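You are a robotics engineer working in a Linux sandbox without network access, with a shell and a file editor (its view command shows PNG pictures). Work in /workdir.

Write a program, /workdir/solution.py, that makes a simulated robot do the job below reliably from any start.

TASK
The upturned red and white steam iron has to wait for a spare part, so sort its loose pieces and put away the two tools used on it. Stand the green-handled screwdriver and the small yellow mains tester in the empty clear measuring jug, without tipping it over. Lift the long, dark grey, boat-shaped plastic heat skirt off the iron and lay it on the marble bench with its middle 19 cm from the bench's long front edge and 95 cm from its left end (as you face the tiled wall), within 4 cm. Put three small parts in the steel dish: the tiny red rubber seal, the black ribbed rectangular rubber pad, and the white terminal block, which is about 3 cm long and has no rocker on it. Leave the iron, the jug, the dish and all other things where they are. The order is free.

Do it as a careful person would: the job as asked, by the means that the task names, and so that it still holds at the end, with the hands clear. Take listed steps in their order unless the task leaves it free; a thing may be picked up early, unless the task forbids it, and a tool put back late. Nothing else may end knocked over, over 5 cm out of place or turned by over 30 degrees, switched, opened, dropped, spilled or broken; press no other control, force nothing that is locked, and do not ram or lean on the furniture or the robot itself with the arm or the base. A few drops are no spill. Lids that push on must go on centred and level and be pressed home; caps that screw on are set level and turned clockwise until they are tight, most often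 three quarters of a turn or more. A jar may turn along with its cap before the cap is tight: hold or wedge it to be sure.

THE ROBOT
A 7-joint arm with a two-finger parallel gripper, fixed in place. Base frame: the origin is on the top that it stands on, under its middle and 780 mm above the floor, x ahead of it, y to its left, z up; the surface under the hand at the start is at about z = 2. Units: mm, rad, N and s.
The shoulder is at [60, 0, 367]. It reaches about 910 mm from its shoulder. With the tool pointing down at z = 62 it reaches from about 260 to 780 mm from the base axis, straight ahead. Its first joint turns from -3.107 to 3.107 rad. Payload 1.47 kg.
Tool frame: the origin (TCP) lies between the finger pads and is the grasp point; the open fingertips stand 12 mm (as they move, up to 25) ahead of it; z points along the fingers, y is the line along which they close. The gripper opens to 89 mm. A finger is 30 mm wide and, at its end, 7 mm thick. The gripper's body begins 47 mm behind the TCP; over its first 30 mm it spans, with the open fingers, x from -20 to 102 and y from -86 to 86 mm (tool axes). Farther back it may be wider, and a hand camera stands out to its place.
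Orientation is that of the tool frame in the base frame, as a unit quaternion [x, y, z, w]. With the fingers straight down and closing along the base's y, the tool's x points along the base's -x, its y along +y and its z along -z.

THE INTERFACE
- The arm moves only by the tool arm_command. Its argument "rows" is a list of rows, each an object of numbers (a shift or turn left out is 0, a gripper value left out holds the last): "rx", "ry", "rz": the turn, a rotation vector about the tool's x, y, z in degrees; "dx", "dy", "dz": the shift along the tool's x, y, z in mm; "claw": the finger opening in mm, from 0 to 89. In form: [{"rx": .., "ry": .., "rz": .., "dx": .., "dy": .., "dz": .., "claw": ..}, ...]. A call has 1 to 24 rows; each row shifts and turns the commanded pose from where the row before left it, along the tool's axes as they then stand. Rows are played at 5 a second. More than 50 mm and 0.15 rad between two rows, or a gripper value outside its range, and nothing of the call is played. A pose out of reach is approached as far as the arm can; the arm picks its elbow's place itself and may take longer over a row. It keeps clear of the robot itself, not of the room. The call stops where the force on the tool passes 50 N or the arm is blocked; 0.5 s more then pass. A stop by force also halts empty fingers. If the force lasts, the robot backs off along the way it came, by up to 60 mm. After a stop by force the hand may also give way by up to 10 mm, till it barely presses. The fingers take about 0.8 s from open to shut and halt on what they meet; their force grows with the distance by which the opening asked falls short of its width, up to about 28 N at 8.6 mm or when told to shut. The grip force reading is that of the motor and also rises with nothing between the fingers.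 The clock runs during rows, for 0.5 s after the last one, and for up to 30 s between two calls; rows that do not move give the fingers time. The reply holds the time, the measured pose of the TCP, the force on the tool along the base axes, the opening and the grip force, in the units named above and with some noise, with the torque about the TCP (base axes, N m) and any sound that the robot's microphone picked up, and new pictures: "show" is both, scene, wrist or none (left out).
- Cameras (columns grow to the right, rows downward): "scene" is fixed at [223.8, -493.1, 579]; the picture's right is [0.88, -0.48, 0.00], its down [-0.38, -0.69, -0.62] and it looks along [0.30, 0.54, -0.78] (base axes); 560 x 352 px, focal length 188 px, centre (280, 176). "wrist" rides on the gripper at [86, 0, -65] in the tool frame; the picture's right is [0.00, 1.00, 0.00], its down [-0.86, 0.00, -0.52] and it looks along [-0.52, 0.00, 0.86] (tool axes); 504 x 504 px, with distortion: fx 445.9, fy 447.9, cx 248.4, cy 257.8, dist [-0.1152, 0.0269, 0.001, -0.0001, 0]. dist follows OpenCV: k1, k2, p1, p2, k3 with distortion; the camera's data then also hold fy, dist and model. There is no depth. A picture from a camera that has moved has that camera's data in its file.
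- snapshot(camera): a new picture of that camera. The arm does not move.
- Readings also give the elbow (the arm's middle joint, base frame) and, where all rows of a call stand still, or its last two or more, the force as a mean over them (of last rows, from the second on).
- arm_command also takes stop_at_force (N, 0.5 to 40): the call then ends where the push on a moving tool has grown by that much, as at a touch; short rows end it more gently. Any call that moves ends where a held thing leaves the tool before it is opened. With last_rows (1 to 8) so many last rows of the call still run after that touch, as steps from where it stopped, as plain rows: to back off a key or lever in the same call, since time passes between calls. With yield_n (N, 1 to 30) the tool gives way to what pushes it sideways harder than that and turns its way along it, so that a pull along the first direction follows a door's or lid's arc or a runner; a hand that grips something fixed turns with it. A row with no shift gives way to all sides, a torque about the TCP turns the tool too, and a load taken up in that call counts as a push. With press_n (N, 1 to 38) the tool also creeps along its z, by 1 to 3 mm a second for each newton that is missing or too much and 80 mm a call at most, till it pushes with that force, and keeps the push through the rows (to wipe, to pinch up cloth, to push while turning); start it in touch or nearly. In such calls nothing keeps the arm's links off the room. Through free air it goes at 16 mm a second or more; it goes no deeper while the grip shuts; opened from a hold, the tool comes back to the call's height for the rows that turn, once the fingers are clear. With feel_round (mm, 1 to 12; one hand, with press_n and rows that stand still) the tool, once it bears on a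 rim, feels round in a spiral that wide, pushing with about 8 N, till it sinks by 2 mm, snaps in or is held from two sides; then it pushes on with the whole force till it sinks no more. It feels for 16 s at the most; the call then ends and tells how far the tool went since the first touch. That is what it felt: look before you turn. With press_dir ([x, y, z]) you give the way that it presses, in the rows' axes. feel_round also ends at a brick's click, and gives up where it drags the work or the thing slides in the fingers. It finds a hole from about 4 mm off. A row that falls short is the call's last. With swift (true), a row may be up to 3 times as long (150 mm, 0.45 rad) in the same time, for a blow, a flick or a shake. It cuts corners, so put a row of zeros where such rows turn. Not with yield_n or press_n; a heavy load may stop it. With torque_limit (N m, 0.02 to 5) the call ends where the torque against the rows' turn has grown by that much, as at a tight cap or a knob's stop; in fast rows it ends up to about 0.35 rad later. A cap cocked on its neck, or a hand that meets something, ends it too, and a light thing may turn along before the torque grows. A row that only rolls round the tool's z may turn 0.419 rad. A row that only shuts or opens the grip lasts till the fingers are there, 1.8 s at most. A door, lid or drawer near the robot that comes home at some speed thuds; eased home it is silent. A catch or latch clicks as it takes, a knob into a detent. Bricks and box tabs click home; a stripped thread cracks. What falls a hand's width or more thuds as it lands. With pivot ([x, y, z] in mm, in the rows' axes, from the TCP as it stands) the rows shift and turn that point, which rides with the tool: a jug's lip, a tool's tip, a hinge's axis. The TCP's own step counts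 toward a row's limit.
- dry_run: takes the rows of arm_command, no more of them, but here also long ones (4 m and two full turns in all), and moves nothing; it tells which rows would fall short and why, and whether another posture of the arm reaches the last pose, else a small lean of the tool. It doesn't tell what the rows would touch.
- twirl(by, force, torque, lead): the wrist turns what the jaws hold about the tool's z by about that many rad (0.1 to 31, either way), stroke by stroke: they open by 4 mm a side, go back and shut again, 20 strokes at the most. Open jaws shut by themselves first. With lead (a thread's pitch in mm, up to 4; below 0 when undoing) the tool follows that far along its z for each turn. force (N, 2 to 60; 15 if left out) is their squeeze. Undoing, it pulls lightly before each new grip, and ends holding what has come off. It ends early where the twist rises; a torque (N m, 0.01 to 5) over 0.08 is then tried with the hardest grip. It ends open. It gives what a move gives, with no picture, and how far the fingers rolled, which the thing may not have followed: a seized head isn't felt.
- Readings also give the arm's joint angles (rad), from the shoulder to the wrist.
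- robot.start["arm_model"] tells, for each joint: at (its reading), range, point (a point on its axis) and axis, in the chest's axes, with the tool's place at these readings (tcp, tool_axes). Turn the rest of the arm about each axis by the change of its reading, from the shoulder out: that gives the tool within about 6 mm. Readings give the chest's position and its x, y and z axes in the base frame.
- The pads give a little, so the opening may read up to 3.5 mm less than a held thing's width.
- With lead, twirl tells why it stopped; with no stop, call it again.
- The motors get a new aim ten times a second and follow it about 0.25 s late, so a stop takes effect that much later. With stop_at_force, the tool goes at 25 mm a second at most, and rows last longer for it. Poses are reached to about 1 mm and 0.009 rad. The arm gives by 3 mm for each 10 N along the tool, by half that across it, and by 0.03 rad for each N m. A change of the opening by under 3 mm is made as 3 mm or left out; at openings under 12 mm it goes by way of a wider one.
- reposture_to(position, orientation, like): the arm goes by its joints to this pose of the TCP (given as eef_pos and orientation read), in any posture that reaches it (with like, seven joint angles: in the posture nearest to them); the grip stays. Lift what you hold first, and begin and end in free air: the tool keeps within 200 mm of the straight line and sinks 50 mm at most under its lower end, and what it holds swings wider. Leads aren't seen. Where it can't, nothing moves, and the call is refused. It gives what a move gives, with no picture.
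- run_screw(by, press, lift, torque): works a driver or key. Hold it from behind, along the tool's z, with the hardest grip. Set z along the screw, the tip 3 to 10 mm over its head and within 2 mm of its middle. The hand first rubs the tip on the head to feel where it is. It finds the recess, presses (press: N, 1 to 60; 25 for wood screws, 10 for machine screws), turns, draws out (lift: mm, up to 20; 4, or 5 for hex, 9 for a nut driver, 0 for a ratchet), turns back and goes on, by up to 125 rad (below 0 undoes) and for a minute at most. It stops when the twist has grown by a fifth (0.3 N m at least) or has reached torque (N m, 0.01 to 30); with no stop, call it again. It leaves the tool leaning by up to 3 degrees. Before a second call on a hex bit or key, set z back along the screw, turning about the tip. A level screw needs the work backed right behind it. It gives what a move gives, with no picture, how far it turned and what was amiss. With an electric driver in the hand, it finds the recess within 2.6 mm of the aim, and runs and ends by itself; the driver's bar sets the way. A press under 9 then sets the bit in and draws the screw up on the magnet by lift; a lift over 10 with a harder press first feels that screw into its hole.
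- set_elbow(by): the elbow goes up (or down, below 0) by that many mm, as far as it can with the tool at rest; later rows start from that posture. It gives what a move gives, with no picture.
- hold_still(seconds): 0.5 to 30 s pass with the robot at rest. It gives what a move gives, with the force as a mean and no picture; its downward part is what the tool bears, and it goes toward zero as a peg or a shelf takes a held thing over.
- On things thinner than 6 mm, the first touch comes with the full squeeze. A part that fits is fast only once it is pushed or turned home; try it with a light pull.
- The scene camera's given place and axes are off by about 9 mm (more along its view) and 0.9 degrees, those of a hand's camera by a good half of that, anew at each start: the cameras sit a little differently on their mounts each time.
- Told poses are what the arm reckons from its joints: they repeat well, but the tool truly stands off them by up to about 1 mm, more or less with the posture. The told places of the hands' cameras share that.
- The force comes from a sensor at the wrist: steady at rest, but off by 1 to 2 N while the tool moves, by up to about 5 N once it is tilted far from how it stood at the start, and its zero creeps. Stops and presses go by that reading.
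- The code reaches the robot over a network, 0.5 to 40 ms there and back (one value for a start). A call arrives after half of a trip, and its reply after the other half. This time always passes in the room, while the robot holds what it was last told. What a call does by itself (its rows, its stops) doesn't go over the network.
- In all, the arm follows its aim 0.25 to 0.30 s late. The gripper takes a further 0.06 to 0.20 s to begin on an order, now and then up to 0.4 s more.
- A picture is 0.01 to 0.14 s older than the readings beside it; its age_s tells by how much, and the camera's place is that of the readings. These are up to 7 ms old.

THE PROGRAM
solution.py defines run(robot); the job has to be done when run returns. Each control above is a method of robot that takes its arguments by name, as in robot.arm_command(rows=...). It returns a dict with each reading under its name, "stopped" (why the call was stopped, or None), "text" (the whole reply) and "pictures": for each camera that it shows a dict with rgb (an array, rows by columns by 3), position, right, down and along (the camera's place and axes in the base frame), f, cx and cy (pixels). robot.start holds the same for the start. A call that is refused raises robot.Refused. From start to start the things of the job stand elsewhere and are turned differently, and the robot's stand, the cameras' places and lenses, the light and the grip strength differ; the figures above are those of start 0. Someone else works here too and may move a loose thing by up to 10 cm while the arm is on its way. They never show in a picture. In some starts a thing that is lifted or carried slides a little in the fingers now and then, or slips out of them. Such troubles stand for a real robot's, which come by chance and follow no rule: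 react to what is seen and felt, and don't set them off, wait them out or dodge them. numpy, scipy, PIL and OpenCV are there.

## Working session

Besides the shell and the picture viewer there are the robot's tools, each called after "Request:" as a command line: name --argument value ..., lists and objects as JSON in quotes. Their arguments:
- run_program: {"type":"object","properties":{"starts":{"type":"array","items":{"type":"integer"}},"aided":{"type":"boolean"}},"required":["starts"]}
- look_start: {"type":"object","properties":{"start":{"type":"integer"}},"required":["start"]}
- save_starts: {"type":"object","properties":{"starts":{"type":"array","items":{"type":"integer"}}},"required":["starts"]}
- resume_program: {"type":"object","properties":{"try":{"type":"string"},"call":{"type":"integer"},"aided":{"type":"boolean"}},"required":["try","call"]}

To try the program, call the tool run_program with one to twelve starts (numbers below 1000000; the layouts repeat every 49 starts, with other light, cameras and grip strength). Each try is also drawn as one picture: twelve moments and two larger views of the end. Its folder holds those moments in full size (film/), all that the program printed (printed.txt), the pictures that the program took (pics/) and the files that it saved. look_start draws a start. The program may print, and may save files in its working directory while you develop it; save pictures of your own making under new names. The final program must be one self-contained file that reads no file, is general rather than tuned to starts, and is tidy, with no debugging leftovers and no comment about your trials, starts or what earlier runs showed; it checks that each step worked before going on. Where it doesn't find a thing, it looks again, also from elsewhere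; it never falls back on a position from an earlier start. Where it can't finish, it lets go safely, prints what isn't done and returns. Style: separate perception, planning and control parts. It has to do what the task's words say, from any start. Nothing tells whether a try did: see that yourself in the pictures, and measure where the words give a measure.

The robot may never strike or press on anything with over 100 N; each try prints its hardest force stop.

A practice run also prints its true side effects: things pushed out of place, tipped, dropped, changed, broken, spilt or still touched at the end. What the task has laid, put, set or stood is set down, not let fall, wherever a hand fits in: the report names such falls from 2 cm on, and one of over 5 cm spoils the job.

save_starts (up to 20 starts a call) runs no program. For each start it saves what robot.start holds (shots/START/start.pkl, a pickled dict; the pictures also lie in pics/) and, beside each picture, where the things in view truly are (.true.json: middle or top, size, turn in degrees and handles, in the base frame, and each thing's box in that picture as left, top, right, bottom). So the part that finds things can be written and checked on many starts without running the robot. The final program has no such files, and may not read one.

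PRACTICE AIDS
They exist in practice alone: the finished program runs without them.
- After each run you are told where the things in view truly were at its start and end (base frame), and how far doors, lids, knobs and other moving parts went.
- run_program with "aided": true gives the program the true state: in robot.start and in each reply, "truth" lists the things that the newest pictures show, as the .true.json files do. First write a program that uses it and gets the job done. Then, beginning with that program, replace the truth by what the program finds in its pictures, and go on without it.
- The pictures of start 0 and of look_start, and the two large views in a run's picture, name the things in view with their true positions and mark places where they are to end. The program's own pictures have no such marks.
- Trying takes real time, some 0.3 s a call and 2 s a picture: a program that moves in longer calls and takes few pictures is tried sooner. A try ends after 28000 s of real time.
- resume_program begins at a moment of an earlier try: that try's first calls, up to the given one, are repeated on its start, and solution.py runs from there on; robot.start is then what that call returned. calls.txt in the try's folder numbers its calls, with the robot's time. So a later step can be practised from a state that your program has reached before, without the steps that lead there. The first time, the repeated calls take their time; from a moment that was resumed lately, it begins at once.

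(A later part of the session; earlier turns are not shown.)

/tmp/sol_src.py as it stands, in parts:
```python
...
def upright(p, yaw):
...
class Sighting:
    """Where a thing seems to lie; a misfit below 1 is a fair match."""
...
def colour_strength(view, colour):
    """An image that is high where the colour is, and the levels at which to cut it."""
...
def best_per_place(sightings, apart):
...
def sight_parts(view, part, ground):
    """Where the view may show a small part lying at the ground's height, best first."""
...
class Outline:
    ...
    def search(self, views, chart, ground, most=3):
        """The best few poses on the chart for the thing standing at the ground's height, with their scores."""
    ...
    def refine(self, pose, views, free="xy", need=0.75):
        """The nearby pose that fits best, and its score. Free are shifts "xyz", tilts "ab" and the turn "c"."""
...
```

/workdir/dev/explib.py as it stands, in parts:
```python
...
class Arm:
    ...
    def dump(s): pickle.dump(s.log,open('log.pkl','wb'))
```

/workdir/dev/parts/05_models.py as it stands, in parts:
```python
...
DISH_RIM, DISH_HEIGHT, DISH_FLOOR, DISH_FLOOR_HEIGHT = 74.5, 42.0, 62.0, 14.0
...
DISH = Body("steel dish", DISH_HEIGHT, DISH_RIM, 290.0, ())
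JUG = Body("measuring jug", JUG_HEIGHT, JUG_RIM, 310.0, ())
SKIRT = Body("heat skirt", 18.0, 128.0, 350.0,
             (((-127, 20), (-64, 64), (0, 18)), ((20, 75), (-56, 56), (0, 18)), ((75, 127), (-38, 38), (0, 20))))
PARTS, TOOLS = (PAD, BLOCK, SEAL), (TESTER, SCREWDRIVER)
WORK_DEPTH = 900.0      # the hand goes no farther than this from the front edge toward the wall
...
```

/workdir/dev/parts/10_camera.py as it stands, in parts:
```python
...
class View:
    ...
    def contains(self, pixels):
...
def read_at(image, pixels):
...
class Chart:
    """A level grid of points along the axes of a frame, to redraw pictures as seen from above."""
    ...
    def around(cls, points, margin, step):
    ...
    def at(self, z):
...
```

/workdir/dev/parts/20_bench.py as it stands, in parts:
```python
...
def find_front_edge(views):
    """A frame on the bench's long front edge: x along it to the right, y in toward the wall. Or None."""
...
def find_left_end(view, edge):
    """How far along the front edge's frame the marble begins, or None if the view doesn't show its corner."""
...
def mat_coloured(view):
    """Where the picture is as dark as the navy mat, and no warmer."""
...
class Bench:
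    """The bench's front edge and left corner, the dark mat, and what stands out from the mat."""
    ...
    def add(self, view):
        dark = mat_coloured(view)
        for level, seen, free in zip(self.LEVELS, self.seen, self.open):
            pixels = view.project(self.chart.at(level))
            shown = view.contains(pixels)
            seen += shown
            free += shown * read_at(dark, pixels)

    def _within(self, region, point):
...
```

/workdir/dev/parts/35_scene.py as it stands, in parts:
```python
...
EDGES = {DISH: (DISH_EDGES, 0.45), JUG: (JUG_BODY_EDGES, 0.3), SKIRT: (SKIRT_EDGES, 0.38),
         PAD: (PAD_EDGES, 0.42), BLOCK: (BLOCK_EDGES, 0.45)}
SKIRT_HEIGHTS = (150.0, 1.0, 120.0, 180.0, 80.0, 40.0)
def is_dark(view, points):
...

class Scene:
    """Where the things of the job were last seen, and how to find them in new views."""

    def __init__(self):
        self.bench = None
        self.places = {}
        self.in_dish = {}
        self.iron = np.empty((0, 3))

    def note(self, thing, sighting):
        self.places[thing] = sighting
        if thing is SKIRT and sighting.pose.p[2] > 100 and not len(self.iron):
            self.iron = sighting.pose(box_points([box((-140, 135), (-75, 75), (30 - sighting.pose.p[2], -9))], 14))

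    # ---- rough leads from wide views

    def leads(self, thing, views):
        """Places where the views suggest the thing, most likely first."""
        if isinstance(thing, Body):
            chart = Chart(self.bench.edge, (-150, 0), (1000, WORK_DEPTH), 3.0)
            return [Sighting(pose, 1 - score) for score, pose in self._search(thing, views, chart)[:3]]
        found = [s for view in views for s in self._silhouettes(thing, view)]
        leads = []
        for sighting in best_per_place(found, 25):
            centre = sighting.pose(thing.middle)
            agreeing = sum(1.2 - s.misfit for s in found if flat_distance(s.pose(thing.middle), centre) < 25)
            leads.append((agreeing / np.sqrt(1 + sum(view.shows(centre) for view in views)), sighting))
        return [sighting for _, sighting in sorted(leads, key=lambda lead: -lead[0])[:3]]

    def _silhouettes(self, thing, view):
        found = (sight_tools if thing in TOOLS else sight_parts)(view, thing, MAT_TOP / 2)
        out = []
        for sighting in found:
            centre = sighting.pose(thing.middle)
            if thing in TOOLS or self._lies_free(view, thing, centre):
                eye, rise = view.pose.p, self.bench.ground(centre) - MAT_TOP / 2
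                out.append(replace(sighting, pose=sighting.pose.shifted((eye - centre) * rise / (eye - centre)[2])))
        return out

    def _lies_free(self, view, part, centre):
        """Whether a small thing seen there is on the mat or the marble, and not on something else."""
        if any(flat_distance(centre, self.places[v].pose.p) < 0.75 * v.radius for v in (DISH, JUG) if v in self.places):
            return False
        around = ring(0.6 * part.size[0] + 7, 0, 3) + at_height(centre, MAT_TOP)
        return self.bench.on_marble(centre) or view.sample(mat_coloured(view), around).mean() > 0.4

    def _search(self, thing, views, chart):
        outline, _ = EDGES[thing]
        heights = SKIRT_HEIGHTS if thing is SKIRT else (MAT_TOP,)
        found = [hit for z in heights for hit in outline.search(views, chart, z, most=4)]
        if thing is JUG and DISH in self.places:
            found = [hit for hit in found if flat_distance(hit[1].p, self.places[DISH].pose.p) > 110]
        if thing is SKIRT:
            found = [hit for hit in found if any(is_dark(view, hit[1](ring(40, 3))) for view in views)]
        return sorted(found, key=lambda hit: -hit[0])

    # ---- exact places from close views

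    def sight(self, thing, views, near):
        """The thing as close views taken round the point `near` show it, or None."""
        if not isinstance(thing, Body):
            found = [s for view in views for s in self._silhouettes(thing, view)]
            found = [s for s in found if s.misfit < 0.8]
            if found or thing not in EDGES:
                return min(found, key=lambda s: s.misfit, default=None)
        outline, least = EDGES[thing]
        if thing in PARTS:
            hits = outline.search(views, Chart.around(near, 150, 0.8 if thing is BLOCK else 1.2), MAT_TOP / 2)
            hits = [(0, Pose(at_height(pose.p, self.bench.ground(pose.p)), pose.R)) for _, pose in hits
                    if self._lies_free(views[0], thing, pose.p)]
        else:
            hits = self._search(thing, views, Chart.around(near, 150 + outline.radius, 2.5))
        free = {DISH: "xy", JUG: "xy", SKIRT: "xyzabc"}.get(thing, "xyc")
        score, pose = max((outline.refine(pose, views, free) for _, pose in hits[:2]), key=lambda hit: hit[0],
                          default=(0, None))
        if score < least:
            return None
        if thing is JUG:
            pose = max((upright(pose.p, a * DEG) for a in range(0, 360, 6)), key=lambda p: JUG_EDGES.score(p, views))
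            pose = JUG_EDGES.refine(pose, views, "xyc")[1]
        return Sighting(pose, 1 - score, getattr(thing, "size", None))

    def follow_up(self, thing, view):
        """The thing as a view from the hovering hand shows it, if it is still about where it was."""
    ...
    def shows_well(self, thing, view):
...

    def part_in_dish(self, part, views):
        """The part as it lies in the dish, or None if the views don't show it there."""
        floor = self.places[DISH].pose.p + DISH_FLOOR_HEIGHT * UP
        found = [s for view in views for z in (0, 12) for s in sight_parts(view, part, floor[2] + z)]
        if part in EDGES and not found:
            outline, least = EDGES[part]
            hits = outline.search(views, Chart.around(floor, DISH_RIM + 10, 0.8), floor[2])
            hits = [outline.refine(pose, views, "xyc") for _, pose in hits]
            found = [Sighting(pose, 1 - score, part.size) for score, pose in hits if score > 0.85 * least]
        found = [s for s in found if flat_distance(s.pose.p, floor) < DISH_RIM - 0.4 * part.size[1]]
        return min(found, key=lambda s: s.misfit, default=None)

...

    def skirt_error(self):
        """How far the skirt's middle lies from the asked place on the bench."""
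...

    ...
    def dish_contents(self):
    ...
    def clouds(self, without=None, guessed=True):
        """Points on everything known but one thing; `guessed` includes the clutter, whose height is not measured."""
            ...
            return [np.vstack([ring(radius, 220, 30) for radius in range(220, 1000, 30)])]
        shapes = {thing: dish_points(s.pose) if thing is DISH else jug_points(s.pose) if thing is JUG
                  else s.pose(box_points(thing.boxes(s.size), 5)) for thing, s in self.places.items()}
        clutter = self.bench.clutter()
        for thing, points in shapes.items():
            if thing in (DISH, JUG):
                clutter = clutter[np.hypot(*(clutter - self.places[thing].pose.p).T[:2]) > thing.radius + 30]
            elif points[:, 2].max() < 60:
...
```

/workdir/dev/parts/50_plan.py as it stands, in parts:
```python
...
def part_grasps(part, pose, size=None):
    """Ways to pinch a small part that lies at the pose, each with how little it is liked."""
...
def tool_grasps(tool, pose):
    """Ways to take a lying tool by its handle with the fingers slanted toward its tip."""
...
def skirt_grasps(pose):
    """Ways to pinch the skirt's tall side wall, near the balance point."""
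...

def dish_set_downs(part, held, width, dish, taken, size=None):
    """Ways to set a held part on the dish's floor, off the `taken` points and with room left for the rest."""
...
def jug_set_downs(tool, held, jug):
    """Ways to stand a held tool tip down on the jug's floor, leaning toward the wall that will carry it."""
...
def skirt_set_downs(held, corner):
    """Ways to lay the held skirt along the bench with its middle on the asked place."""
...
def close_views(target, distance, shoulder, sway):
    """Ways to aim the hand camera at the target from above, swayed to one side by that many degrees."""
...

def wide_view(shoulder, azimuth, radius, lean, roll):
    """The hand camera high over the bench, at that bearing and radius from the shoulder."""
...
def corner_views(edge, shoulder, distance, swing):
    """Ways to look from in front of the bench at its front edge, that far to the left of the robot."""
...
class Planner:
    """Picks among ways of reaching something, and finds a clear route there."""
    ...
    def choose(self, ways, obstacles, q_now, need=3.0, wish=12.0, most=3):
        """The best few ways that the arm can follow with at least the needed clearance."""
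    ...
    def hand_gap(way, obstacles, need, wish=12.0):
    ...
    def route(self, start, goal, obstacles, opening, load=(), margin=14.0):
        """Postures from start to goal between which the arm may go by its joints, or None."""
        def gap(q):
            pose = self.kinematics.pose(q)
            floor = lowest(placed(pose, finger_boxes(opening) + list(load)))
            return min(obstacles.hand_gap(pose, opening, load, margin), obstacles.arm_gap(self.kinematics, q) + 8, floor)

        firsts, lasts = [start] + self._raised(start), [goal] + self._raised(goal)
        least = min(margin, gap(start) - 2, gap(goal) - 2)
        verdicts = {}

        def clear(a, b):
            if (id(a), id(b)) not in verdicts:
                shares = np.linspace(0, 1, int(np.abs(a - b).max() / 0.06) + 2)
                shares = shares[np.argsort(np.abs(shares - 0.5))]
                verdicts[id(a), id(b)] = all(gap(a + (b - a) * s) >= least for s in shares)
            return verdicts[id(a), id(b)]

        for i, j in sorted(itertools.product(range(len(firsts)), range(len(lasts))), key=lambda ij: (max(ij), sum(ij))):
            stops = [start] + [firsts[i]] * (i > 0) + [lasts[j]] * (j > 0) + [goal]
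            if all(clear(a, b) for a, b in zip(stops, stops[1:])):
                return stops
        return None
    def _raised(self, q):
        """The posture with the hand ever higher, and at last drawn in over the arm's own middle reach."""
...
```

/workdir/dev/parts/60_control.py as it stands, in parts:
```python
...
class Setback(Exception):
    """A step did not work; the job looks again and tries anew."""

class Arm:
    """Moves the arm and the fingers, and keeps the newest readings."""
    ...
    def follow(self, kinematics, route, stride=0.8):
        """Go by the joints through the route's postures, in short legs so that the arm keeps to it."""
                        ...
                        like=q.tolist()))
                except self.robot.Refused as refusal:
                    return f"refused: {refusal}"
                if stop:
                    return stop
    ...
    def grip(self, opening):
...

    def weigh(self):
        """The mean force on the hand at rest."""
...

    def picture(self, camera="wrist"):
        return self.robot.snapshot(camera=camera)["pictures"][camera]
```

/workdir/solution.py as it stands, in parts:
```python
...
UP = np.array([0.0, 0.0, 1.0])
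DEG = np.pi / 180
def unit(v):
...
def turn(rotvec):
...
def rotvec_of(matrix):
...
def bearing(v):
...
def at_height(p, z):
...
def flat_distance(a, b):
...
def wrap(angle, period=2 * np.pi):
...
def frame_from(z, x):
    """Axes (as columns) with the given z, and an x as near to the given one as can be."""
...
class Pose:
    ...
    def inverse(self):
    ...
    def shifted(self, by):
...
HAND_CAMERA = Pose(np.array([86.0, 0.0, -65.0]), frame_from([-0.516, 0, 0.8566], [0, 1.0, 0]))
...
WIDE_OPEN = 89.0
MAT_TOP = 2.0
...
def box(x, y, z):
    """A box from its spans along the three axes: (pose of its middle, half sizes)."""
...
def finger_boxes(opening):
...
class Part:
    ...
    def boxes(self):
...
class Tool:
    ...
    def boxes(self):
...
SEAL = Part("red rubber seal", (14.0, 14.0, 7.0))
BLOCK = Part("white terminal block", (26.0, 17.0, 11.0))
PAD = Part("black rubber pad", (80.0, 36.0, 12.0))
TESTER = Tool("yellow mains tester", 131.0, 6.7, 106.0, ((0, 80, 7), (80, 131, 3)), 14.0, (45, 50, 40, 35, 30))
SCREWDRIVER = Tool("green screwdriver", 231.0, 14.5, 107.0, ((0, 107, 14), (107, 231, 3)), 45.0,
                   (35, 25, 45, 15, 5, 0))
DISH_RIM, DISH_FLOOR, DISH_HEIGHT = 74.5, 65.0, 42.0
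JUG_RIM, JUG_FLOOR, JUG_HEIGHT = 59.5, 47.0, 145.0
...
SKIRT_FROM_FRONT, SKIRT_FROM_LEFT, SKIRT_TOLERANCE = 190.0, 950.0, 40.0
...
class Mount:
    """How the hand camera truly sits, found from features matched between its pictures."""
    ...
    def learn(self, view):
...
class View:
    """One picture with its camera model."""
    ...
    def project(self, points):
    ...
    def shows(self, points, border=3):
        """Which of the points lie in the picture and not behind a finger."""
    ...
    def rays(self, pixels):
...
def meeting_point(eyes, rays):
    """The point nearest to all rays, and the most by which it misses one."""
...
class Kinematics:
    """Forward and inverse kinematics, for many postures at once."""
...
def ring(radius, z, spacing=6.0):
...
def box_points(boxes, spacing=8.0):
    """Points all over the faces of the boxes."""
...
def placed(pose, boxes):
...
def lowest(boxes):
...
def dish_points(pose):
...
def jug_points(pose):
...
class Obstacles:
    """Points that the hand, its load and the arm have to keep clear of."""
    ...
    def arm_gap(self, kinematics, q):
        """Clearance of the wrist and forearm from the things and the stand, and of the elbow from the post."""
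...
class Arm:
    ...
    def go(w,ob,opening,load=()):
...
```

```bash
cd /workdir/dev; python3 - <<'EOF'
p='parts/20_bench.py';s=open(p).read()
s=s.replace('''        dark = mat_coloured(view)
        for level, seen, free in zip(self.LEVELS, self.seen, self.open):
            pixels = view.project(self.chart.at(level))
            shown = view.contains(pixels)
            seen += shown
            free += shown * read_at(dark, pixels)
''','''        """Count where the view sees through to the mat; older views count for less."""
        dark = mat_coloured(view)
        for level, seen, free in zip(self.LEVELS, self.seen, self.open):
            pixels = view.project(self.chart.at(level))
            shown = view.contains(pixels)
            seen[shown] = 0.8 * seen[shown] + 1
            free[shown] = 0.8 * free[shown] + read_at(dark, pixels)[shown]
''')
open(p,'w').write(s)

p='parts/35_scene.py';s=open(p).read()
a=s.index('    def __init__(self):');b=s.index('    def _silhouettes')
s=s[:a]+'''    def __init__(self):
        self.bench = None
        self.places = {}        # sightings from close up
        self.leads = {}         # rough sightings from wide views, likeliest first
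        self.lost_at = {}
        self.in_dish = {}       # sightings as from the dish's middle
        self.iron = np.empty((0, 3))

    def note(self, thing, sighting):
        self.places[thing] = sighting
        for record in (self.leads, self.lost_at, self.in_dish):
            record.pop(thing, None)
        if thing is SKIRT and sighting.pose.p[2] > 100 and not len(self.iron):
            self.iron = sighting.pose(box_points([box((-140, 135), (-75, 75), (30 - sighting.pose.p[2], -9))], 14))

    def lose(self, thing, near):
        self.places.pop(thing, None)
        self.lost_at[thing] = near

    def best_guesses(self):
        return {**{thing: leads[0] for thing, leads in self.leads.items() if leads}, **self.places}

    def _distance_to(self, thing, point):
        guess = self.best_guesses().get(thing)
        return flat_distance(guess.pose.p, point) if guess else np.inf

    # ---- rough leads from wide views

    def gather_leads(self, thing, views):
        if isinstance(thing, Body):
            chart = Chart(self.bench.edge, (-150, 0), (1000, WORK_DEPTH), 3.0)
            self.leads[thing] = [Sighting(pose, 1 - score) for score, pose in self._search(thing, views, chart)[:3]]
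            return
        found = [s for view in views for s in self._silhouettes(thing, view)]

        def support(sighting):
            centre = sighting.pose(thing.middle)
            agreeing = sum(1.2 - s.misfit for s in found if flat_distance(s.pose(thing.middle), centre) < 25)
            return agreeing / np.sqrt(1 + sum(view.shows(centre) for view in views))

        self.leads[thing] = sorted(best_per_place(found, 25), key=support, reverse=True)[:3]

'''+s[b:]
s=s.replace('''        if any(flat_distance(centre, self.places[v].pose.p) < 0.75 * v.radius for v in (DISH, JUG) if v in self.places):''','''        if any(self._distance_to(vessel, centre) < 0.75 * vessel.radius for vessel in (DISH, JUG)):''')
a=s.index('        outline, _ = EDGES[thing]');b=s.index('    # ---- exact places')
s=s[:a]+'''        outline, least = EDGES[thing]
        found = []
        for z in SKIRT_HEIGHTS if thing is SKIRT else (MAT_TOP,):
            for score, pose in outline.search(views, chart, z, most=4):
                if thing is JUG and self._distance_to(DISH, pose.p) < 110:
                    continue
                if thing is not SKIRT or any(is_dark(view, pose(ring(40, 3))) for view in views):
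                    found.append((score, pose))
            if any(score > 1.25 * least for score, _ in found):
                break
        return sorted(found, key=lambda hit: -hit[0])

'''+s[b:]
a=s.index('    def part_in_dish');b=s.index('    def skirt_error')
s=s[:a]+'''    def part_in_dish(self, part, view):
        """Whether the view shows the part in the dish; notes how it lies there."""
        dish = self.places[DISH].pose.p
        floor = dish + DISH_FLOOR_HEIGHT * UP

        def inside(sightings):
            return [s for s in sightings if flat_distance(s.pose.p, dish) < DISH_RIM - 0.4 * part.size[1]]

        found = inside(s for z in (0, 12) for s in sight_parts(view, part, floor[2] + z))
        if part in EDGES and not found:
            outline, least = EDGES[part]
            hits = outline.search([view], Chart.around(floor, DISH_RIM + 10, 0.8), floor[2])
            hits = [outline.refine(pose, [view], "xyc") for _, pose in hits]
            found = inside(Sighting(pose, 1 - score, part.size) for score, pose in hits if score > 0.85 * least)
        if found:
            best = min(found, key=lambda s: s.misfit)
            self.places.pop(part, None)
            self.in_dish[part] = replace(best, pose=best.pose.shifted(-dish))
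        return bool(found)

    def tool_in_jug(self, tool, views):
        """Whether two views show the tool standing in the jug, tip down; notes how it stands."""
        jug = self.places[JUG].pose.p
        space = jug + np.vstack([ring(JUG_FLOOR, 0), ring(JUG_RIM, JUG_HEIGHT), ring(0.5 * tool.length, tool.length)])
        pixels = [patch_middle(view, tool.colour, space) for view in views]
        if len(views) < 2 or any(pixel is None for pixel in pixels):
            return False
        handle, miss = meeting_point([v.pose.p for v in views], [v.rays([p])[0] for v, p in zip(views, pixels)])
        from_tip = tool.length - 0.45 * tool.coloured
        cosine = min((handle[2] - jug[2]) / from_tip, 0.97)
        if miss > 15 or cosine < 0.5 or flat_distance(handle, jug) > JUG_RIM * max(1.0, from_tip / 130):
            return False
        up = cosine * UP + np.sqrt(1 - cosine ** 2) * unit(at_height(handle - jug, 0))
        self.note(tool, Sighting(Pose(handle + up * (tool.length - from_tip), np.roll(frame_from(-up, UP), 1, axis=1)), 1.0))
        return True

'''+s[b:]
s=s.replace('''class Scene:''','''def patch_middle(view, colour, space):
    """The middle of all pixels of the colour within the outline that the points cast, or None."""
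    strength, levels = colour_strength(view, colour)
    corners = view.project(space)
    inside = np.zeros(view.clear.shape, np.uint8)
    cv2.fillConvexPoly(inside, cv2.convexHull(corners[corners[:, 0] > -5e3].astype(np.int32)), 1)
    rows, cols = np.nonzero(ndimage.binary_opening((strength > levels[0]) & (inside > 0) & view.clear))
    return (cols.mean(), rows.mean()) if len(rows) > 80 else None


class Scene:''')
s=s.replace('''        shapes = {thing: dish_points(s.pose) if thing is DISH else jug_points(s.pose) if thing is JUG
                  else s.pose(box_points(thing.boxes(s.size), 5)) for thing, s in self.places.items()}
''','''        guesses = self.best_guesses()
        shapes = {thing: dish_points(s.pose) if thing is DISH else jug_points(s.pose) if thing is JUG
                  else s.pose(box_points(thing.boxes(s.size), 5)) for thing, s in guesses.items()}
''').replace("np.hypot(*(clutter - self.places[thing].pose.p).T[:2])","np.hypot(*(clutter - guesses[thing].pose.p).T[:2])")
open(p,'w').write(s)

p='parts/50_plan.py';s=open(p).read()
a=s.index('        def gap(q):');b=s.index('        for i, j in sorted(')
s=s[:a]+'''        def gap(q):
            pose = self.kinematics.pose(q)
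            floor = lowest(placed(pose, finger_boxes(opening) + list(load)))
            hand, arm = obstacles.hand_gap(pose, opening, load, margin), obstacles.arm_gap(self.kinematics, q)
            return pose.p, min(hand, arm + 8, floor)

        def roomy(q):
            """Clear by the margin, or by less only on the way out of or into a tight end."""
            p, room = gap(q)
            return room >= min([margin] + [own - 2 + 0.1 * np.linalg.norm(p - end) for end, own in ends])

        def clear(a, b):
            if (id(a), id(b)) not in verdicts:
                shares = np.linspace(0, 1, int(np.abs(a - b).max() / 0.05) + 2)
                verdicts[id(a), id(b)] = all(roomy(a + (b - a) * s) for s in sorted(shares, key=lambda s: abs(s - 0.5)))
            return verdicts[id(a), id(b)]

        ends, verdicts = [gap(start), gap(goal)], {}
        firsts, lasts = [start] + self._raised(start), [goal] + self._raised(goal)
'''+s[b:]
s=s.replace('''def dish_set_downs''','''def correction(thing, planned, seen):
    """The small move that takes a thing from where it was thought to lie to where it is seen."""
    if thing in PARTS:
        spin = 0.0 if thing.round else wrap(bearing(seen.R[:, 0]) - bearing(planned.R[:, 0]), np.pi)
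        seen = Pose(seen.p, turn(UP * spin) @ planned.R)
    return seen * planned.inverse()


def dish_set_downs''')
open(p,'w').write(s)

p='parts/60_control.py';s=open(p).read()
s=s.replace('''class Arm:''','''class NoWay(Setback):
    """The arm has no clear way to where it should go."""


class Arm:''')
s=s.replace('''                except self.robot.Refused as refusal:
                    return f"refused: {refusal}"
''','''                except self.robot.Refused as refusal:
                    raise NoWay(str(refusal)) from None
''')
a=s.index('    def weigh');b=s.index('    def picture')
s=s[:a]+'''    def wait(self, seconds):
        self._note(self.robot.hold_still(seconds=seconds))

'''+s[b:]
open(p,'w').write(s)
EOF
cat > parts/70_job.py <<'EOF'
# ======================================================================================
# The job: moving with a load, looking, handling, and the sequence
# ======================================================================================

TOUCH = 4.0     # N


@dataclass
class Hold:
    """What the hand holds, how it sits in the hand, and the grasp that took it."""
    thing: object
    pose: Pose
    size: tuple
    width: float
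    taken_by: Reach

    @property
    def load(self):
        return placed(self.pose, self.thing.boxes(self.size))


class Mover:
    """Takes the hand along clear routes, and notices when its load is gone."""

    def __init__(self, robot, scene):
        self.arm = Arm(robot)
        self.kinematics = Kinematics(robot.start)
        self.planner = Planner(self.kinematics)
        self.scene = scene
        self.hold = None

    def obstacles(self, without=None, guessed=True):
        return Obstacles(self.scene.clouds(without, guessed))

    def _check_hold(self):
        if self.hold and self.arm.opening < 0.55 * self.hold.width:
            hold, self.hold = self.hold, None
            self.scene.lose(hold.thing, at_height((self.arm.pose * hold.pose)(hold.thing.middle), 10))
            raise Setback(f"the {hold.thing.name} slipped from the fingers")

    def glide(self, goal, speed=120.0, guard=None):
        stop = self.arm.glide(goal, speed, guard)
        self._check_hold()
        return stop

    def travel(self, choices, obstacles):
        """Go to the hovering pose of the first of the chosen ways that has a clear route; gives that way."""
        for way in choices:
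            route = self.planner.route(self.arm.q, way.q, obstacles, self.arm.opening, self.hold.load if self.hold else ())
            if route is None:
                continue
            try:
                stop = self.arm.follow(self.kinematics, route)
            except NoWay:
                continue
            self._check_hold()
            if stop:
                raise Setback(f"the arm was stopped on its way ({stop})")
            return way
        raise NoWay("there is no clear way to go")

    def feel_down(self, way, guarded, beyond):
        """Go from hovering to the way's end or a little beyond, feeling for a touch over the last stretch.

        Gives by how much the hand stayed short of the end. A first touch is tried again to be sure of it.
        """
        line = way.pose.p - way.hover.p
        down = unit(line)

        def short():
            return float((way.pose.p - self.arm.pose.p) @ down)

        def touches(end, speed):
            return self.glide(way.pose.shifted(end * down), speed, TOUCH) is not None

        if not self.glide(way.pose.shifted(-down * min(guarded, np.linalg.norm(line)))):
            if not (touches(-8, 25.0) and touches(-8, 25.0)) and touches(beyond, 12.0) and short() > 3:
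                touches(beyond, 12.0)
        return short()


class Lookout:
    """Moves the hand camera about to find things and to check results."""

    def __init__(self, mover, scene):
        self.mover, self.scene = mover, scene
        self.arm, self.shoulder = mover.arm, mover.kinematics.shoulder
        self.mount = Mount()
        self.surveys = 0

    def view(self):
        view = View(self.arm.picture(), self.mount, self.arm.opening)
        if self.mover.hold is None:
            if len(self.mount.seen) < 20:
                self.mount.learn(view)
            if self.scene.bench:
                self.scene.bench.add(view)
        return view

    def look(self, ways):
        """A view from the best of the camera poses, as a list that is empty if none can be reached."""
        hold, obstacles = self.mover.hold, self.mover.obstacles()
        if hold:
            ways = [replace(way, opening=hold.width, load=hold.load) for way in ways]
        try:
            self.mover.travel(self.mover.planner.choose(ways, obstacles, self.arm.q, need=20, wish=40, most=4), obstacles)
        except NoWay:
            return []
        if hold is None and self.arm.opening < WIDE_OPEN - 5:
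            self.arm.grip(WIDE_OPEN)
        return [self.view()]

    def look_at(self, target, distance, sways):
        return [view for sway in sways for view in self.look(close_views(target, distance, self.shoulder, sway))]

    def survey(self):
        """Look the bench over from high up, each time from other places, and gather leads to what is not found yet."""
        scene, shift = self.scene, (0, 11, -9, 5)[self.surveys % 4]
        self.surveys += 1
        views, edge = [], scene.bench.edge if scene.bench else None
        for azimuth, radius, lean, roll in SURVEY_STOPS:
            way = wide_view(self.shoulder, azimuth + shift, radius, lean, roll)
            if edge is None and len(views) >= 3:
                edge = find_front_edge(views)
            if -90 < edge.inverse()(way.pose(HAND_CAMERA.p))[1] < WORK_DEPTH - 170 if edge else azimuth < 35:
                views += self.look([way])
        if scene.bench is None:
            edge = find_front_edge(views) if views else None
            if edge is None:
                raise Setback("the bench's front edge was not found")
            scene.bench = Bench(edge, views)
        for thing in (DISH, JUG, SKIRT) + PARTS + TOOLS:
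            if thing not in scene.places and thing not in scene.in_dish:
                scene.gather_leads(thing, views)

    def measure_left_end(self):
        """Find the bench's left end, if possible in two views that agree."""
        bench, found = self.scene.bench, []
        for distance, swing in ((500, 115), (500, 135), (300, 110), (700, 130), (400, 95), (650, 110)):
            for view in self.look(corner_views(bench.edge, self.shoulder, distance, swing)):
                found += [x for x in [find_left_end(view, bench.edge)] if x is not None]
            agreeing = [x for x in found if abs(x - found[-1]) < 20]
            if len(agreeing) >= 2:
                found = agreeing
                break
        if not found:
            raise Setback("the bench's left end was not found")
        bench.corner = bench.edge * upright((np.median(found), 0, 0), 0)

    def inspect(self, thing, near, sways=None):
        """Look closely round the point; if the thing is there, notes its place and gives the views."""
        views = self.look_at(near, thing.look_from, sways or ((-13, 13) if thing in (JUG, SKIRT) else (8,)))
        sighting = self.scene.sight(thing, views, near) if views else None
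        if sighting:
            self.scene.note(thing, sighting)
        return views if sighting else None

    def _places_to_look(self, thing):
        """Points round which to look for the thing, and from which sides: where it last was, then ever more widely."""
        scene = self.scene

        def leads():
            while scene.leads.get(thing):
                yield scene.leads[thing][0].pose(thing.middle), None
                scene.leads[thing].pop(0)

        last = scene.places[thing].pose(thing.middle) if thing in scene.places else scene.lost_at.get(thing)
        if last is not None:
            yield last, None
            yield last, (-20, 20)
            scene.lose(thing, last)
            scene.gather_leads(thing, self.look_at(last, 480, (-12, 12)))
        yield from leads()
        if self.mover.hold is None:
            self.survey()
            yield from leads()
        if thing in PARTS:
            for spot in scene.bench.edge([(x, y, 0) for x in range(100, 900, 190) for y in (130, 300, 450)]):
                if 250 < flat_distance(spot, self.shoulder) < 830:
                    yield spot, None

    def locate(self, thing):
        """Find the thing anew; gives the close views that show it, or None if it turns out to be put away."""
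        for count, (near, sways) in enumerate(self._places_to_look(thing)):
            views = self.inspect(thing, near, sways)
            if views:
                return views
            if count == 0 and thing in PARTS + TOOLS and self.put_away([thing]):
                return None
        raise Setback(f"the {thing.name} was not found")

    def is_still_there(self, vessel):
        """Whether the dish or jug is where it was, as far as the camera shows it from here."""
        view = self.view()
        if not self.scene.shows_well(vessel, view):
            return True
        seen = self.scene.follow_up(vessel, view)
        return seen is not None and flat_distance(seen.pose.p, self.scene.places[vessel].pose.p) < 7

    def put_away(self, things):
        """Which of the things are seen to be where the task wants them."""
        found = self._in_dish(set(things) & set(PARTS)) | self._in_jug(set(things) & set(TOOLS))
        if SKIRT in things and self.locate(SKIRT) and self.scene.skirt_error() < 0.7 * SKIRT_TOLERANCE:
            found.add(SKIRT)
        return found

    def _in_dish(self, parts):
        found = set()
        for sway in (None, -18, 24):
            if found < parts:
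                views = self.locate(DISH) if sway is None else self.look_at(
                    self.scene.places[DISH].pose(DISH.middle), DISH.look_from - 50, (sway,))
                found |= {part for view in views for part in parts - found if self.scene.part_in_dish(part, view)}
        return found

    def _in_jug(self, tools):
        found = set()
        for sways in (None, (-26, 0, 26)):
            if found < tools:
                views = self.locate(JUG) if sways is None else self.look_at(
                    self.scene.places[JUG].pose(JUG.middle), JUG.look_from + 90, sways)
                found |= {tool for tool in tools - found
                          if any(self.scene.tool_in_jug(tool, pair) for pair in itertools.combinations(views, 2))}
        return found


def vessel_for(thing):
    return DISH if thing in PARTS else JUG if thing in TOOLS else None


class Handler:
    """Picks things up and sets them down, looking once more before each."""

    # By vessel: the stretch over which to feel for a touch, how far to go beyond the planned end,
    # and how far short of it a touch still counts as the floor.
    FEELING = {DISH: (60, 4, 9), JUG: (200, 6, 22), None: (45, 3, 14)}

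    def __init__(self, mover, lookout, scene):
        self.mover, self.lookout, self.scene = mover, lookout, scene
        self.arm, self.planner = mover.arm, mover.planner

    def _set_downs(self, thing, held, width, size):
        places = self.scene.places
        if thing in PARTS:
            return dish_set_downs(thing, held, width, places[DISH].pose, self.scene.dish_contents(), size)
        if thing in TOOLS:
            return jug_set_downs(thing, held, places[JUG].pose)
        return skirt_set_downs(held, self.scene.bench.corner)

    def _grasps(self, thing):
        """Clear grasps that leave a way to set the thing down, best first, and the obstacles they heed."""
        place = self.scene.places[thing]
        ways = (part_grasps(thing, place.pose, place.size) if thing in PARTS else
                tool_grasps(thing, place.pose) if thing in TOOLS else skirt_grasps(place.pose))
        for guessed, need in ((True, 2.5), (True, 0.5), (False, 0.5)):
            obstacles, good = self.mover.obstacles(thing, guessed), []
            for way in self.planner.choose(ways, obstacles, self.arm.q, need, most=12):
                if len(good) < (8 if thing in TOOLS else 3):
                    set_downs = self._set_downs(thing, way.pose.inverse() * place.pose, way.width, place.size)
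                    good += [replace(way, cost=way.cost + set_down.cost)
                             for set_down in self.planner.choose(set_downs, obstacles, way.q, need, most=1)]
            if good:
                return sorted(good, key=lambda way: way.cost), obstacles
        raise NoWay(f"there is no clear way to take the {thing.name}")

    def pick_up(self, thing):
        mover, planned = self.mover, self.scene.places[thing]
        choices, obstacles = self._grasps(thing)
        way = mover.travel(choices, mover.obstacles())
        self.arm.grip(way.opening)
        seen = self.scene.follow_up(thing, self.lookout.view())
        if seen is None or seen.size != planned.size:
            raise Setback(f"the {thing.name} is no longer where it was")
        change = correction(thing, planned.pose, seen.pose)
        way = replace(way, pose=change * way.pose, hover=change * way.hover, away=change * way.away)
        if np.linalg.norm(rotvec_of(change.R)) > 20 * DEG or self.planner.hand_gap(way, obstacles, -2.0) < -2.0:
            raise Setback(f"the {thing.name} has shifted")
        if mover.feel_down(way, 48, 0) > 3.5:
            mover.glide(way.hover)
            raise Setback(f"the fingers met something over the {thing.name}")
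        self.arm.grip(0)
        if not max(2.0, way.width - 5.5) < self.arm.opening < way.width + 4:
            self.arm.grip(way.opening)
            mover.glide(way.hover)
            raise Setback(f"the fingers did not close on the {thing.name}")
        mover.hold = Hold(thing, self.arm.pose.inverse() * change * planned.pose, planned.size, self.arm.opening, way)
        del self.scene.places[thing]
        mover.glide(way.away, 70.0)

    def _release(self, way):
        hold, self.mover.hold = self.mover.hold, None
        self.scene.note(hold.thing, Sighting(self.arm.pose * hold.pose, 1.0, hold.size))
        self.arm.grip(way.opening)
        self.arm.wait(0.5)
        self.mover.glide(way.away or way.hover, 60.0)

    def _find_again(self, vessel):
        near = self.scene.places[vessel].pose(vessel.middle)
        views = self.lookout.inspect(vessel, near, (8,)) or self.lookout.locate(vessel)
        for part in list(self.scene.in_dish) if vessel is DISH else ():
            self.scene.part_in_dish(part, views[-1])

    def set_down(self):
        """Carry the held thing to its place, and let go when it stands there."""
        mover, hold = self.mover, self.mover.hold
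        vessel, met = vessel_for(hold.thing), []
        guarded, beyond, slack = self.FEELING[vessel]
        for turn_ in range(4):
            if vessel is JUG or (vessel and turn_):
                self._find_again(vessel)
            obstacles = Obstacles(self.scene.clouds() + met)
            ways = self._set_downs(hold.thing, hold.pose, hold.width, hold.size)
            way = mover.travel(self.planner.choose(ways, obstacles, self.arm.q, most=4) or
                               self.planner.choose(ways, obstacles, self.arm.q, need=0.3, most=4), obstacles)
            if vessel and not self.lookout.is_still_there(vessel):
                continue
            if mover.feel_down(way, guarded, beyond) < slack:
                return self._release(way)
            touched = self.arm.pose(box_points(hold.load, 10))
            met.append(touched[touched[:, 2] < touched[:, 2].min() + 5])
            mover.glide(way.hover, 70.0)
        raise Setback(f"the {hold.thing.name} could not be set down")

    def let_go_safely(self):
        """Lay what is still held back where it came from, or else right below, and lift the hand off the bench."""
        mover = self.mover
        if mover.hold:
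            taken, obstacles = mover.hold.taken_by, mover.obstacles(guessed=False)
            way = replace(taken, hover=taken.away, away=taken.hover)
            try:
                mover.travel(self.planner.choose([way], obstacles, self.arm.q, need=-10), obstacles)
            except NoWay:
                here = self.arm.pose
                way = replace(way, pose=here.shifted(-UP * lowest(placed(here, mover.hold.load))), hover=here, away=here)
            mover.feel_down(way, np.inf, 1)
            self._release(way)
        if self.arm.pose.p[2] < 80:
            mover.glide(self.arm.pose.shifted(UP * (90 - self.arm.pose.p[2])), 60.0)


class Job:
    """Small parts first, as they may lie in the way of the rest; the short tool before the long one."""

    THINGS = PARTS + TOOLS + (SKIRT,)
    ROUNDS, ATTEMPTS = 3, 4

    def __init__(self, robot):
        self.scene = Scene()
        self.mover = Mover(robot, self.scene)
        self.lookout = Lookout(self.mover, self.scene)
        self.handler = Handler(self.mover, self.lookout, self.scene)
        self.done = set()

    def prepare(self, thing):
        """Make sure of the bench and of the place that the thing goes to."""
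        scene, lookout = self.scene, self.lookout
        if scene.bench is None:
            lookout.survey()
            for vessel in (DISH, JUG):
                self.guarded(lookout.locate, vessel)
        if thing is SKIRT and scene.bench.corner is None:
            lookout.measure_left_end()
        if thing is not SKIRT and vessel_for(thing) not in scene.places:
            lookout.locate(vessel_for(thing))

    def put_away(self, thing):
        self.prepare(thing)
        if self.lookout.locate(thing) and not (thing is SKIRT and self.scene.skirt_error() < 0.7 * SKIRT_TOLERANCE):
            self.handler.pick_up(thing)
            self.handler.set_down()
            if not self.lookout.put_away([thing]):
                raise Setback(f"the {thing.name} is not seen in its place")
        self.done.add(thing)

    def check_again(self, thing_group):
        things = self.done & set(thing_group)
        self.done -= things
        self.done |= self.lookout.put_away(things)

    def guarded(self, step, *arguments):
        """Run a step; after a setback, say so and get the hand empty and clear."""
        try:
            step(*arguments)
        except Setback as setback:
            print(setback)
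            self.guarded(self.handler.let_go_safely)

    def run(self):
        for _ in range(self.ROUNDS):
            for thing, _ in itertools.product(self.THINGS, range(self.ATTEMPTS)):
                if thing not in self.done:
                    self.guarded(self.put_away, thing)
            for group in (PARTS, TOOLS):
                self.guarded(self.check_again, group)
            if len(self.done) == len(self.THINGS):
                print("All is put away.")
                return
        for thing in self.THINGS:
            if thing not in self.done:
                print(f"Not done: the {thing.name} is not seen in its place.")


def run(robot):
    Job(robot).run()
EOF
python3 - <<'EOF'
p='/workdir/dev/parts/50_plan.py';s=open(p).read()
s=s.replace('''def wide_view(''','''# Bearing, radius, lean and roll of the survey's views. Those that may be near the wall come last,
# and the changing roll and lean let the camera's mount be worked out.
SURVEY_STOPS = ((20, 480, 10, 0), (-5, 480, 10, 15), (-30, 480, 10, -15), (-55, 480, 10, 0), (-80, 480, 10, 0),
                (-55, 410, -10, 35), (-20, 410, -10, -35), (15, 410, -10, 35), (50, 410, -10, -35),
                (68, 480, 10, 0), (44, 480, 10, 20))


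def wide_view(''')
open(p,'w').write(s)
EOF
cat > trace.py <<'EOF'


# ---------------------------------------------------------------- development trace
import pickle, time, traceback
_LOG=[];_CTX=[];_T={};_R=[None]
_NAMES={SEAL:'red steam seal',BLOCK:'terminal block',PAD:'black ribbed rubber pad',DISH:'steel parts dish',SKIRT:'iron heat skirt',JUG:'measuring jug',TESTER:'yellow mains tester',SCREWDRIVER:'green screwdriver'}
def _f(v): return '('+' '.join('%.0f'%x for x in v)+')'
def _say(*a): print('%5.0f'%_R[0].reading['t'],*a)
def _picture(self,camera='wrist'):
    r=self.robot.snapshot(camera=camera);p=r['pictures'][camera]
    for t in r.get('truth') or []: _T[t['name']]=t
    q=dict(p);q['rgb']=cv2.imencode('.jpg',p['rgb'],[cv2.IMWRITE_JPEG_QUALITY,98,cv2.IMWRITE_JPEG_SAMPLING_FACTOR,cv2.IMWRITE_JPEG_SAMPLING_FACTOR_444])[1]
    _LOG.append(dict(pic=q,opening=self.opening,truth={t['name']:t for t in r.get('truth') or []},ctx=list(_CTX),t=self.reading['t'],q=self.q,hand=(self.pose.p,self.pose.R),mount=_J[0].lookout.mount.error.copy(),held=_J[0].mover.hold and _J[0].mover.hold.thing.name))
    return p
Arm.picture=_picture
def _err(thing,s):
    if s is None: return 'None'
    c=s.pose([thing.length/2,0,0]) if thing in TOOLS else s.pose([14,0,0]) if thing is JUG else s.pose.p
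    t=_T.get(_NAMES[thing]);e=''
    if t: e=' ERR %s'%_f(c[:2]-t['centre'][:2])
    return '%s %.0f° m%.2f%s%s'%(_f(c),bearing(s.pose.R[:,0])/DEG,s.misfit,'' if s.size in (None,getattr(thing,'size',None)) else ' '+str(s.size),e)
def _wrap(cls,name,show=None,ctx=False):
    f=getattr(cls,name)
    def g(self,*a,**k):
        if ctx: _CTX.append((name,)+tuple(x.name for x in a[:1] if hasattr(x,'name')))
        t=time.process_time()
        try: r=f(self,*a,**k)
        finally:
            if ctx: _CTX.pop()
        if show:
            m=show(self,r,*a,**k)
            if m: _say(m,'[%.0fs]'%(time.process_time()-t) if time.process_time()-t>4 else '')
        return r
    setattr(cls,name,g)
def _way(w): return 'p%s z%s x%s c%.1f q%s'%(_f(w.pose.p),_f(w.pose.R[:,2]*100),_f(w.pose.R[:,0]*100),w.cost,_f(w.q/DEG))
_wrap(Scene,'sight',lambda s,r,th,v,near:'sight %s #%d x%d: %s'%(th.colour if hasattr(th,'colour') else th.name,len(_LOG)-1,len(v),_err(th,r)))
_wrap(Scene,'follow_up',lambda s,r,th,v:'  follow #%d: %s'%(len(_LOG)-1,_err(th,r)))
_wrap(Scene,'gather_leads',lambda s,r,th,v:'leads %s: %s'%(th.name,' | '.join(_err(th,l) for l in s.leads[th])))
_wrap(Scene,'part_in_dish',lambda s,r,th,v:'  in dish #%d %s: %s'%(len(_LOG)-1,th.colour,r and '%s m%.2f'%(_f(s.in_dish[th].pose.p),s.in_dish[th].misfit)))
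_wrap(Scene,'tool_in_jug',lambda s,r,th,v:'  in jug #%d %s: %s %s'%(len(_LOG)-1,th.colour,r and 'tilt %.0f'%(np.arccos(-s.places[th].pose.R[2,0])/DEG),{k:_T[_NAMES[th]][k] for k in('centre','tilt')} if _NAMES[th] in _T else ''))
_wrap(Scene,'skirt_error',lambda s,r:'  skirt error %.0f'%r)
_wrap(Mover,'feel_down',lambda s,r,w,*a:'  down %s short %.1f'%(_way(w) if w.q is not None else '',r))
_wrap(Handler,'_grasps',lambda s,r,th:'  grasps %d'%len(r[0]))
_wrap(Handler,'pick_up',lambda s,r,th:'  holds w %.1f'%s.arm.opening,True)
_wrap(Handler,'set_down',None,True)
_wrap(Lookout,'survey',lambda s,r:'survey done, edge %s %.1f mount %s'%(_f(s.scene.bench.edge.p),bearing(s.scene.bench.edge.R[:,0])/DEG,s.mount.error.round(1)),True)
_wrap(Lookout,'measure_left_end',lambda s,r:'corner %s goal %s'%(_f(s.scene.bench.corner.p),_f(s.scene.bench.corner([950,190,0]))),True)
_wrap(Lookout,'inspect',None,True);_wrap(Lookout,'put_away',None,True)
_wrap(Lookout,'look',lambda s,r,w:None if r else '  !! no view')
_follow=Arm.follow
def _fol(self,*a,**k):
    try: return _follow(self,*a,**k)
    except NoWay as e: _say('  !! refused',str(e)[:100],_f(self.q/DEG),_f(a[1][-1]/DEG));raise
Arm.follow=_fol
_note=Arm._note
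def _nt(self,r):
    st=_note(self,r)
    if st and 'as was asked' not in st: _say('  !! stop',st[:90],_f(self.pose.p),'f',self.reading['force'])
    return st
Arm._note=_nt
_J=[None]
def run(robot):
    j=_J[0]=Job(robot);_R[0]=j.mover.arm
    for t in robot.start.get('truth') or []: _T[t['name']]=t
    try: j.run()
    except Exception: print(traceback.format_exc())
    _say('cpu %.0f'%time.process_time(),'mount',j.lookout.mount.error.round(1))
    pickle.dump(dict(log=_LOG,start={k:v for k,v in robot.start.items() if k!='pictures'}),open('log.pkl','wb'))
EOF
cat > build.sh <<'EOF'
#!/bin/bash
cd /workdir/dev
if [ "$1" = final ]; then cat parts/*.py > ../solution.py; else cat parts/*.py trace.py $1 > ../solution.py; fi
python3 -m pyflakes ../solution.py 2>/dev/null || python3 -c "import ast;ast.parse(open('/workdir/solution.py').read())"
wc -l ../solution.py
EOF
chmod +x build.sh; tail -c 200 parts/60_control.py; ./build.sh; python3 -c "
import sys;sys.path.insert(0,'/workdir');import solution"
```

```text
    def wait(self, seconds):
        self._note(self.robot.hold_still(seconds=seconds))

    def picture(self, camera="wrist"):
        return self.robot.snapshot(camera=camera)["pictures"][camera]


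2055 ../solution.py
```

Request:
run_program --starts '[0]' --aided true

```text
start 0: the program ran to its end; ended at 341 s after 248 calls; force stops 0; side effects: none; picture: runs/012_start0/film.png
truly, at the start (base frame, mm): green screwdriver middle [443.0, 70.0, 17.0], turned 90.0 degrees; measuring jug middle [893.0, -75.0, 75.0], turned 0.0 degrees; yellow mains tester middle [725.0, -71.0, 9.0], turned 0.0 degrees; iron heat skirt middle [584.0, 332.0, 161.0], turned 147.0 degrees; bench front strip top [700.0, -243.0, 0.0], turned 0.0 degrees; red steam seal middle [771.0, 62.0, 6.0], turned 160.0 degrees; steel parts dish middle [560.0, -20.0, 23.0], turned 0.0 degrees; black ribbed rubber pad middle [789.0, -223.0, 6.0], turned -11.0 degrees; terminal block middle [741.0, 99.0, 8.0], turned 70.0 degrees; small screw middle [504.0, 194.0, 29.0], turned -150.0 degrees; bit case lid middle [450.0, 229.0, 39.0], turned to -0.0 degrees (shut 0.0, open 165.0); screwdriver bit case middle [442.0, 226.0, 30.0], turned 27.0 degrees; iron heel cover middle [593.0, 192.0, 34.0], turned -22.0 degrees
truly, at the end (base frame, mm): green screwdriver middle [890.0, -84.0, 105.0], turned -146.0 degrees; measuring jug middle [893.0, -75.0, 75.0], turned 0.0 degrees; yellow mains tester middle [876.0, -82.0, 51.0], turned -124.0 degrees; iron heat skirt middle [599.0, -185.0, 13.0], turned 175.0 degrees; bench front strip top [700.0, -243.0, 0.0], turned 0.0 degrees; steel parts dish middle [560.0, -20.0, 23.0], turned 0.0 degrees; black ribbed rubber pad middle [583.0, -22.0, 22.0], turned 89.0 degrees; terminal block middle [527.0, -21.0, 22.0], turned 0.0 degrees; skirt's live contact middle [690.0, -173.0, 5.0], slid to -0.0 (shut 0.0, open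 2.0)
truly, parts that move: bit case lid turns from 0 (shut) to 165 (open) degrees: -0 at the start, -0 to -0 on the way, -0 at the end; skirt's neutral contact slides from 0 (shut) to 2 (open) mm: -0 at the start, -0 to -0 on the way, -0 at the end; skirt's live contact slides from 0 (shut) to 2 (open) mm: -0 at the start, -0 to -0 on the way, -0 at the end; top right small parts cabinet drawer slides from 0 (shut) to 125 (open) mm: 0 at the start, 0 to 0 on the way, 0 at the end; large fibre router back antenna turns from 18 (shut) to 95 (open) degrees: 17.7 at the start, 17.7 to 17.7 on the way, 17.7 at the end; large fibre router power button slides from 0 (shut) to 2 (open) mm: -0 at the start, -0 to -0 on the way, -0 at the end; bottom right small parts cabinet drawer slides from 0 (shut) to 125 (open) mm: 0 at the start, 0 to 0 on the way, 0 at the end; large fibre router front antenna turns from 4 (shut) to 95 (open) degrees: 4.4 at the start, 4.4 to 4.4 on the way, 4.4 at the end
 x(-69 39 -60) c2.6 q(3 56 -9 52 -15 40 -141) short -1.7 
  187 sight measuring jug #26 x2: (894 -75 2) 0° m0.40 ERR (1 0) 
  187   in jug #26 yellow: tilt 48 {'centre': [882.0, -74.0, 51.0], 'tilt': 132} 
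  192 sight green #27 x1: (443 69 16) -0° m0.39 ERR (0 -1) 
  192   grasps 1 [4s]
  204   follow #28: (444 68 16) -0° m0.32 ERR (1 -2) 
  209   down p(371 69 28) z(17 -0 -98) x(-98 1 -17) c8.3 q(-1 14 27 144 142 -17 61) short 0.8 
  212   !! stop stopped in row 4: the held thing left the tool; the commanded pose is now the measured one (372 69 83) f [-0.1, -0.3, -0.2]
the green screwdriver slipped from the fingers
  220 sight green #29 x1: (441 73 16) 2° m0.35 ERR (-0 1) 
  220   grasps 1 [5s]
  232   follow #30: (441 71 16) 1° m0.30 ERR (-0 -1) 
  236   down p(368 70 28) z(17 0 -98) x(-98 -2 -17) c8.3 q(-2 14 28 145 142 -17 58) short -0.1 
  239   holds w 29.1 [5s]
  241   !! refused it found no way there; nothing moved (0 25 15 124 90 -1 46) (-9 38 1 83 21 24 -18)
  241   !! refused it found no way there; nothing moved (0 25 15 124 90 -1 46) (-21 39 16 83 2 23 -6)
  246 sight measuring jug #31 x1: (893 -74 2) -1° m0.52 ERR (-0 1) 
  260   down p(893 -110 186) z(77 -41 -48) x(33 -40 86) c3.7 q(-10 50 6 62 -72 23 89) short 2.2 
  272 sight measuring jug #34 x2: (894 -75 2) 0° m0.44 ERR (1 0) 
  272   in jug #34 green: tilt 28 {'centre': [890.0, -84.0, 105.0], 'tilt': 149} 
  278 corner (-347 -371 0) goal (602 -179 0) 
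  291 sight heat skirt #38 x2: (587 331 145) 147° m0.20 ERR (3 -1) 
  291   skirt error 530 
  291   grasps 3 
  297   follow #39: (587 330 145) 147° m0.20 ERR (3 -2) 
  301   down p(627 371 178) z(4 5 -100) x(89 -45 1) c1.3 q(33 41 -0 70 1 65 59) short 1.0 
  304   holds w 4.4 
  313   down p(620 -126 30) z(-0 -1 -100) x(100 0 -0) c0.9 q(-13 39 0 103 -1 38 -12) short 3.6 
  323 sight heat skirt #41 x2: (601 -187 -2) 175° m0.12 ERR (2 -2) 
  323   skirt error 8 
  328 sight steel dish #42 x1: (560 -20 2) 0° m0.00 ERR (0 -0) 
  328   in dish #42 white: (18 -34 14) m0.35 
  328   in dish #42 black: (23 -3 14) m0.44 
  328   in dish #42 red: (-20 21 14) m0.42 
  333 sight measuring jug #44 x2: (894 -75 2) 0° m0.47 ERR (1 0) 
  333   in jug #44 green: tilt 28 {'centre': [890.0, -84.0, 105.0], 'tilt': 149} 
  333   in jug #44 yellow: False {'centre': [876.0, -82.0, 51.0], 'tilt': 133} 
  341   in jug #47 yellow: tilt 39 {'centre': [876.0, -82.0, 51.0], 'tilt': 133} 
All is put away.
  341 cpu 42 mount [-0.9  0.3 -0.4  0.7 -0.4 -0.4]
```

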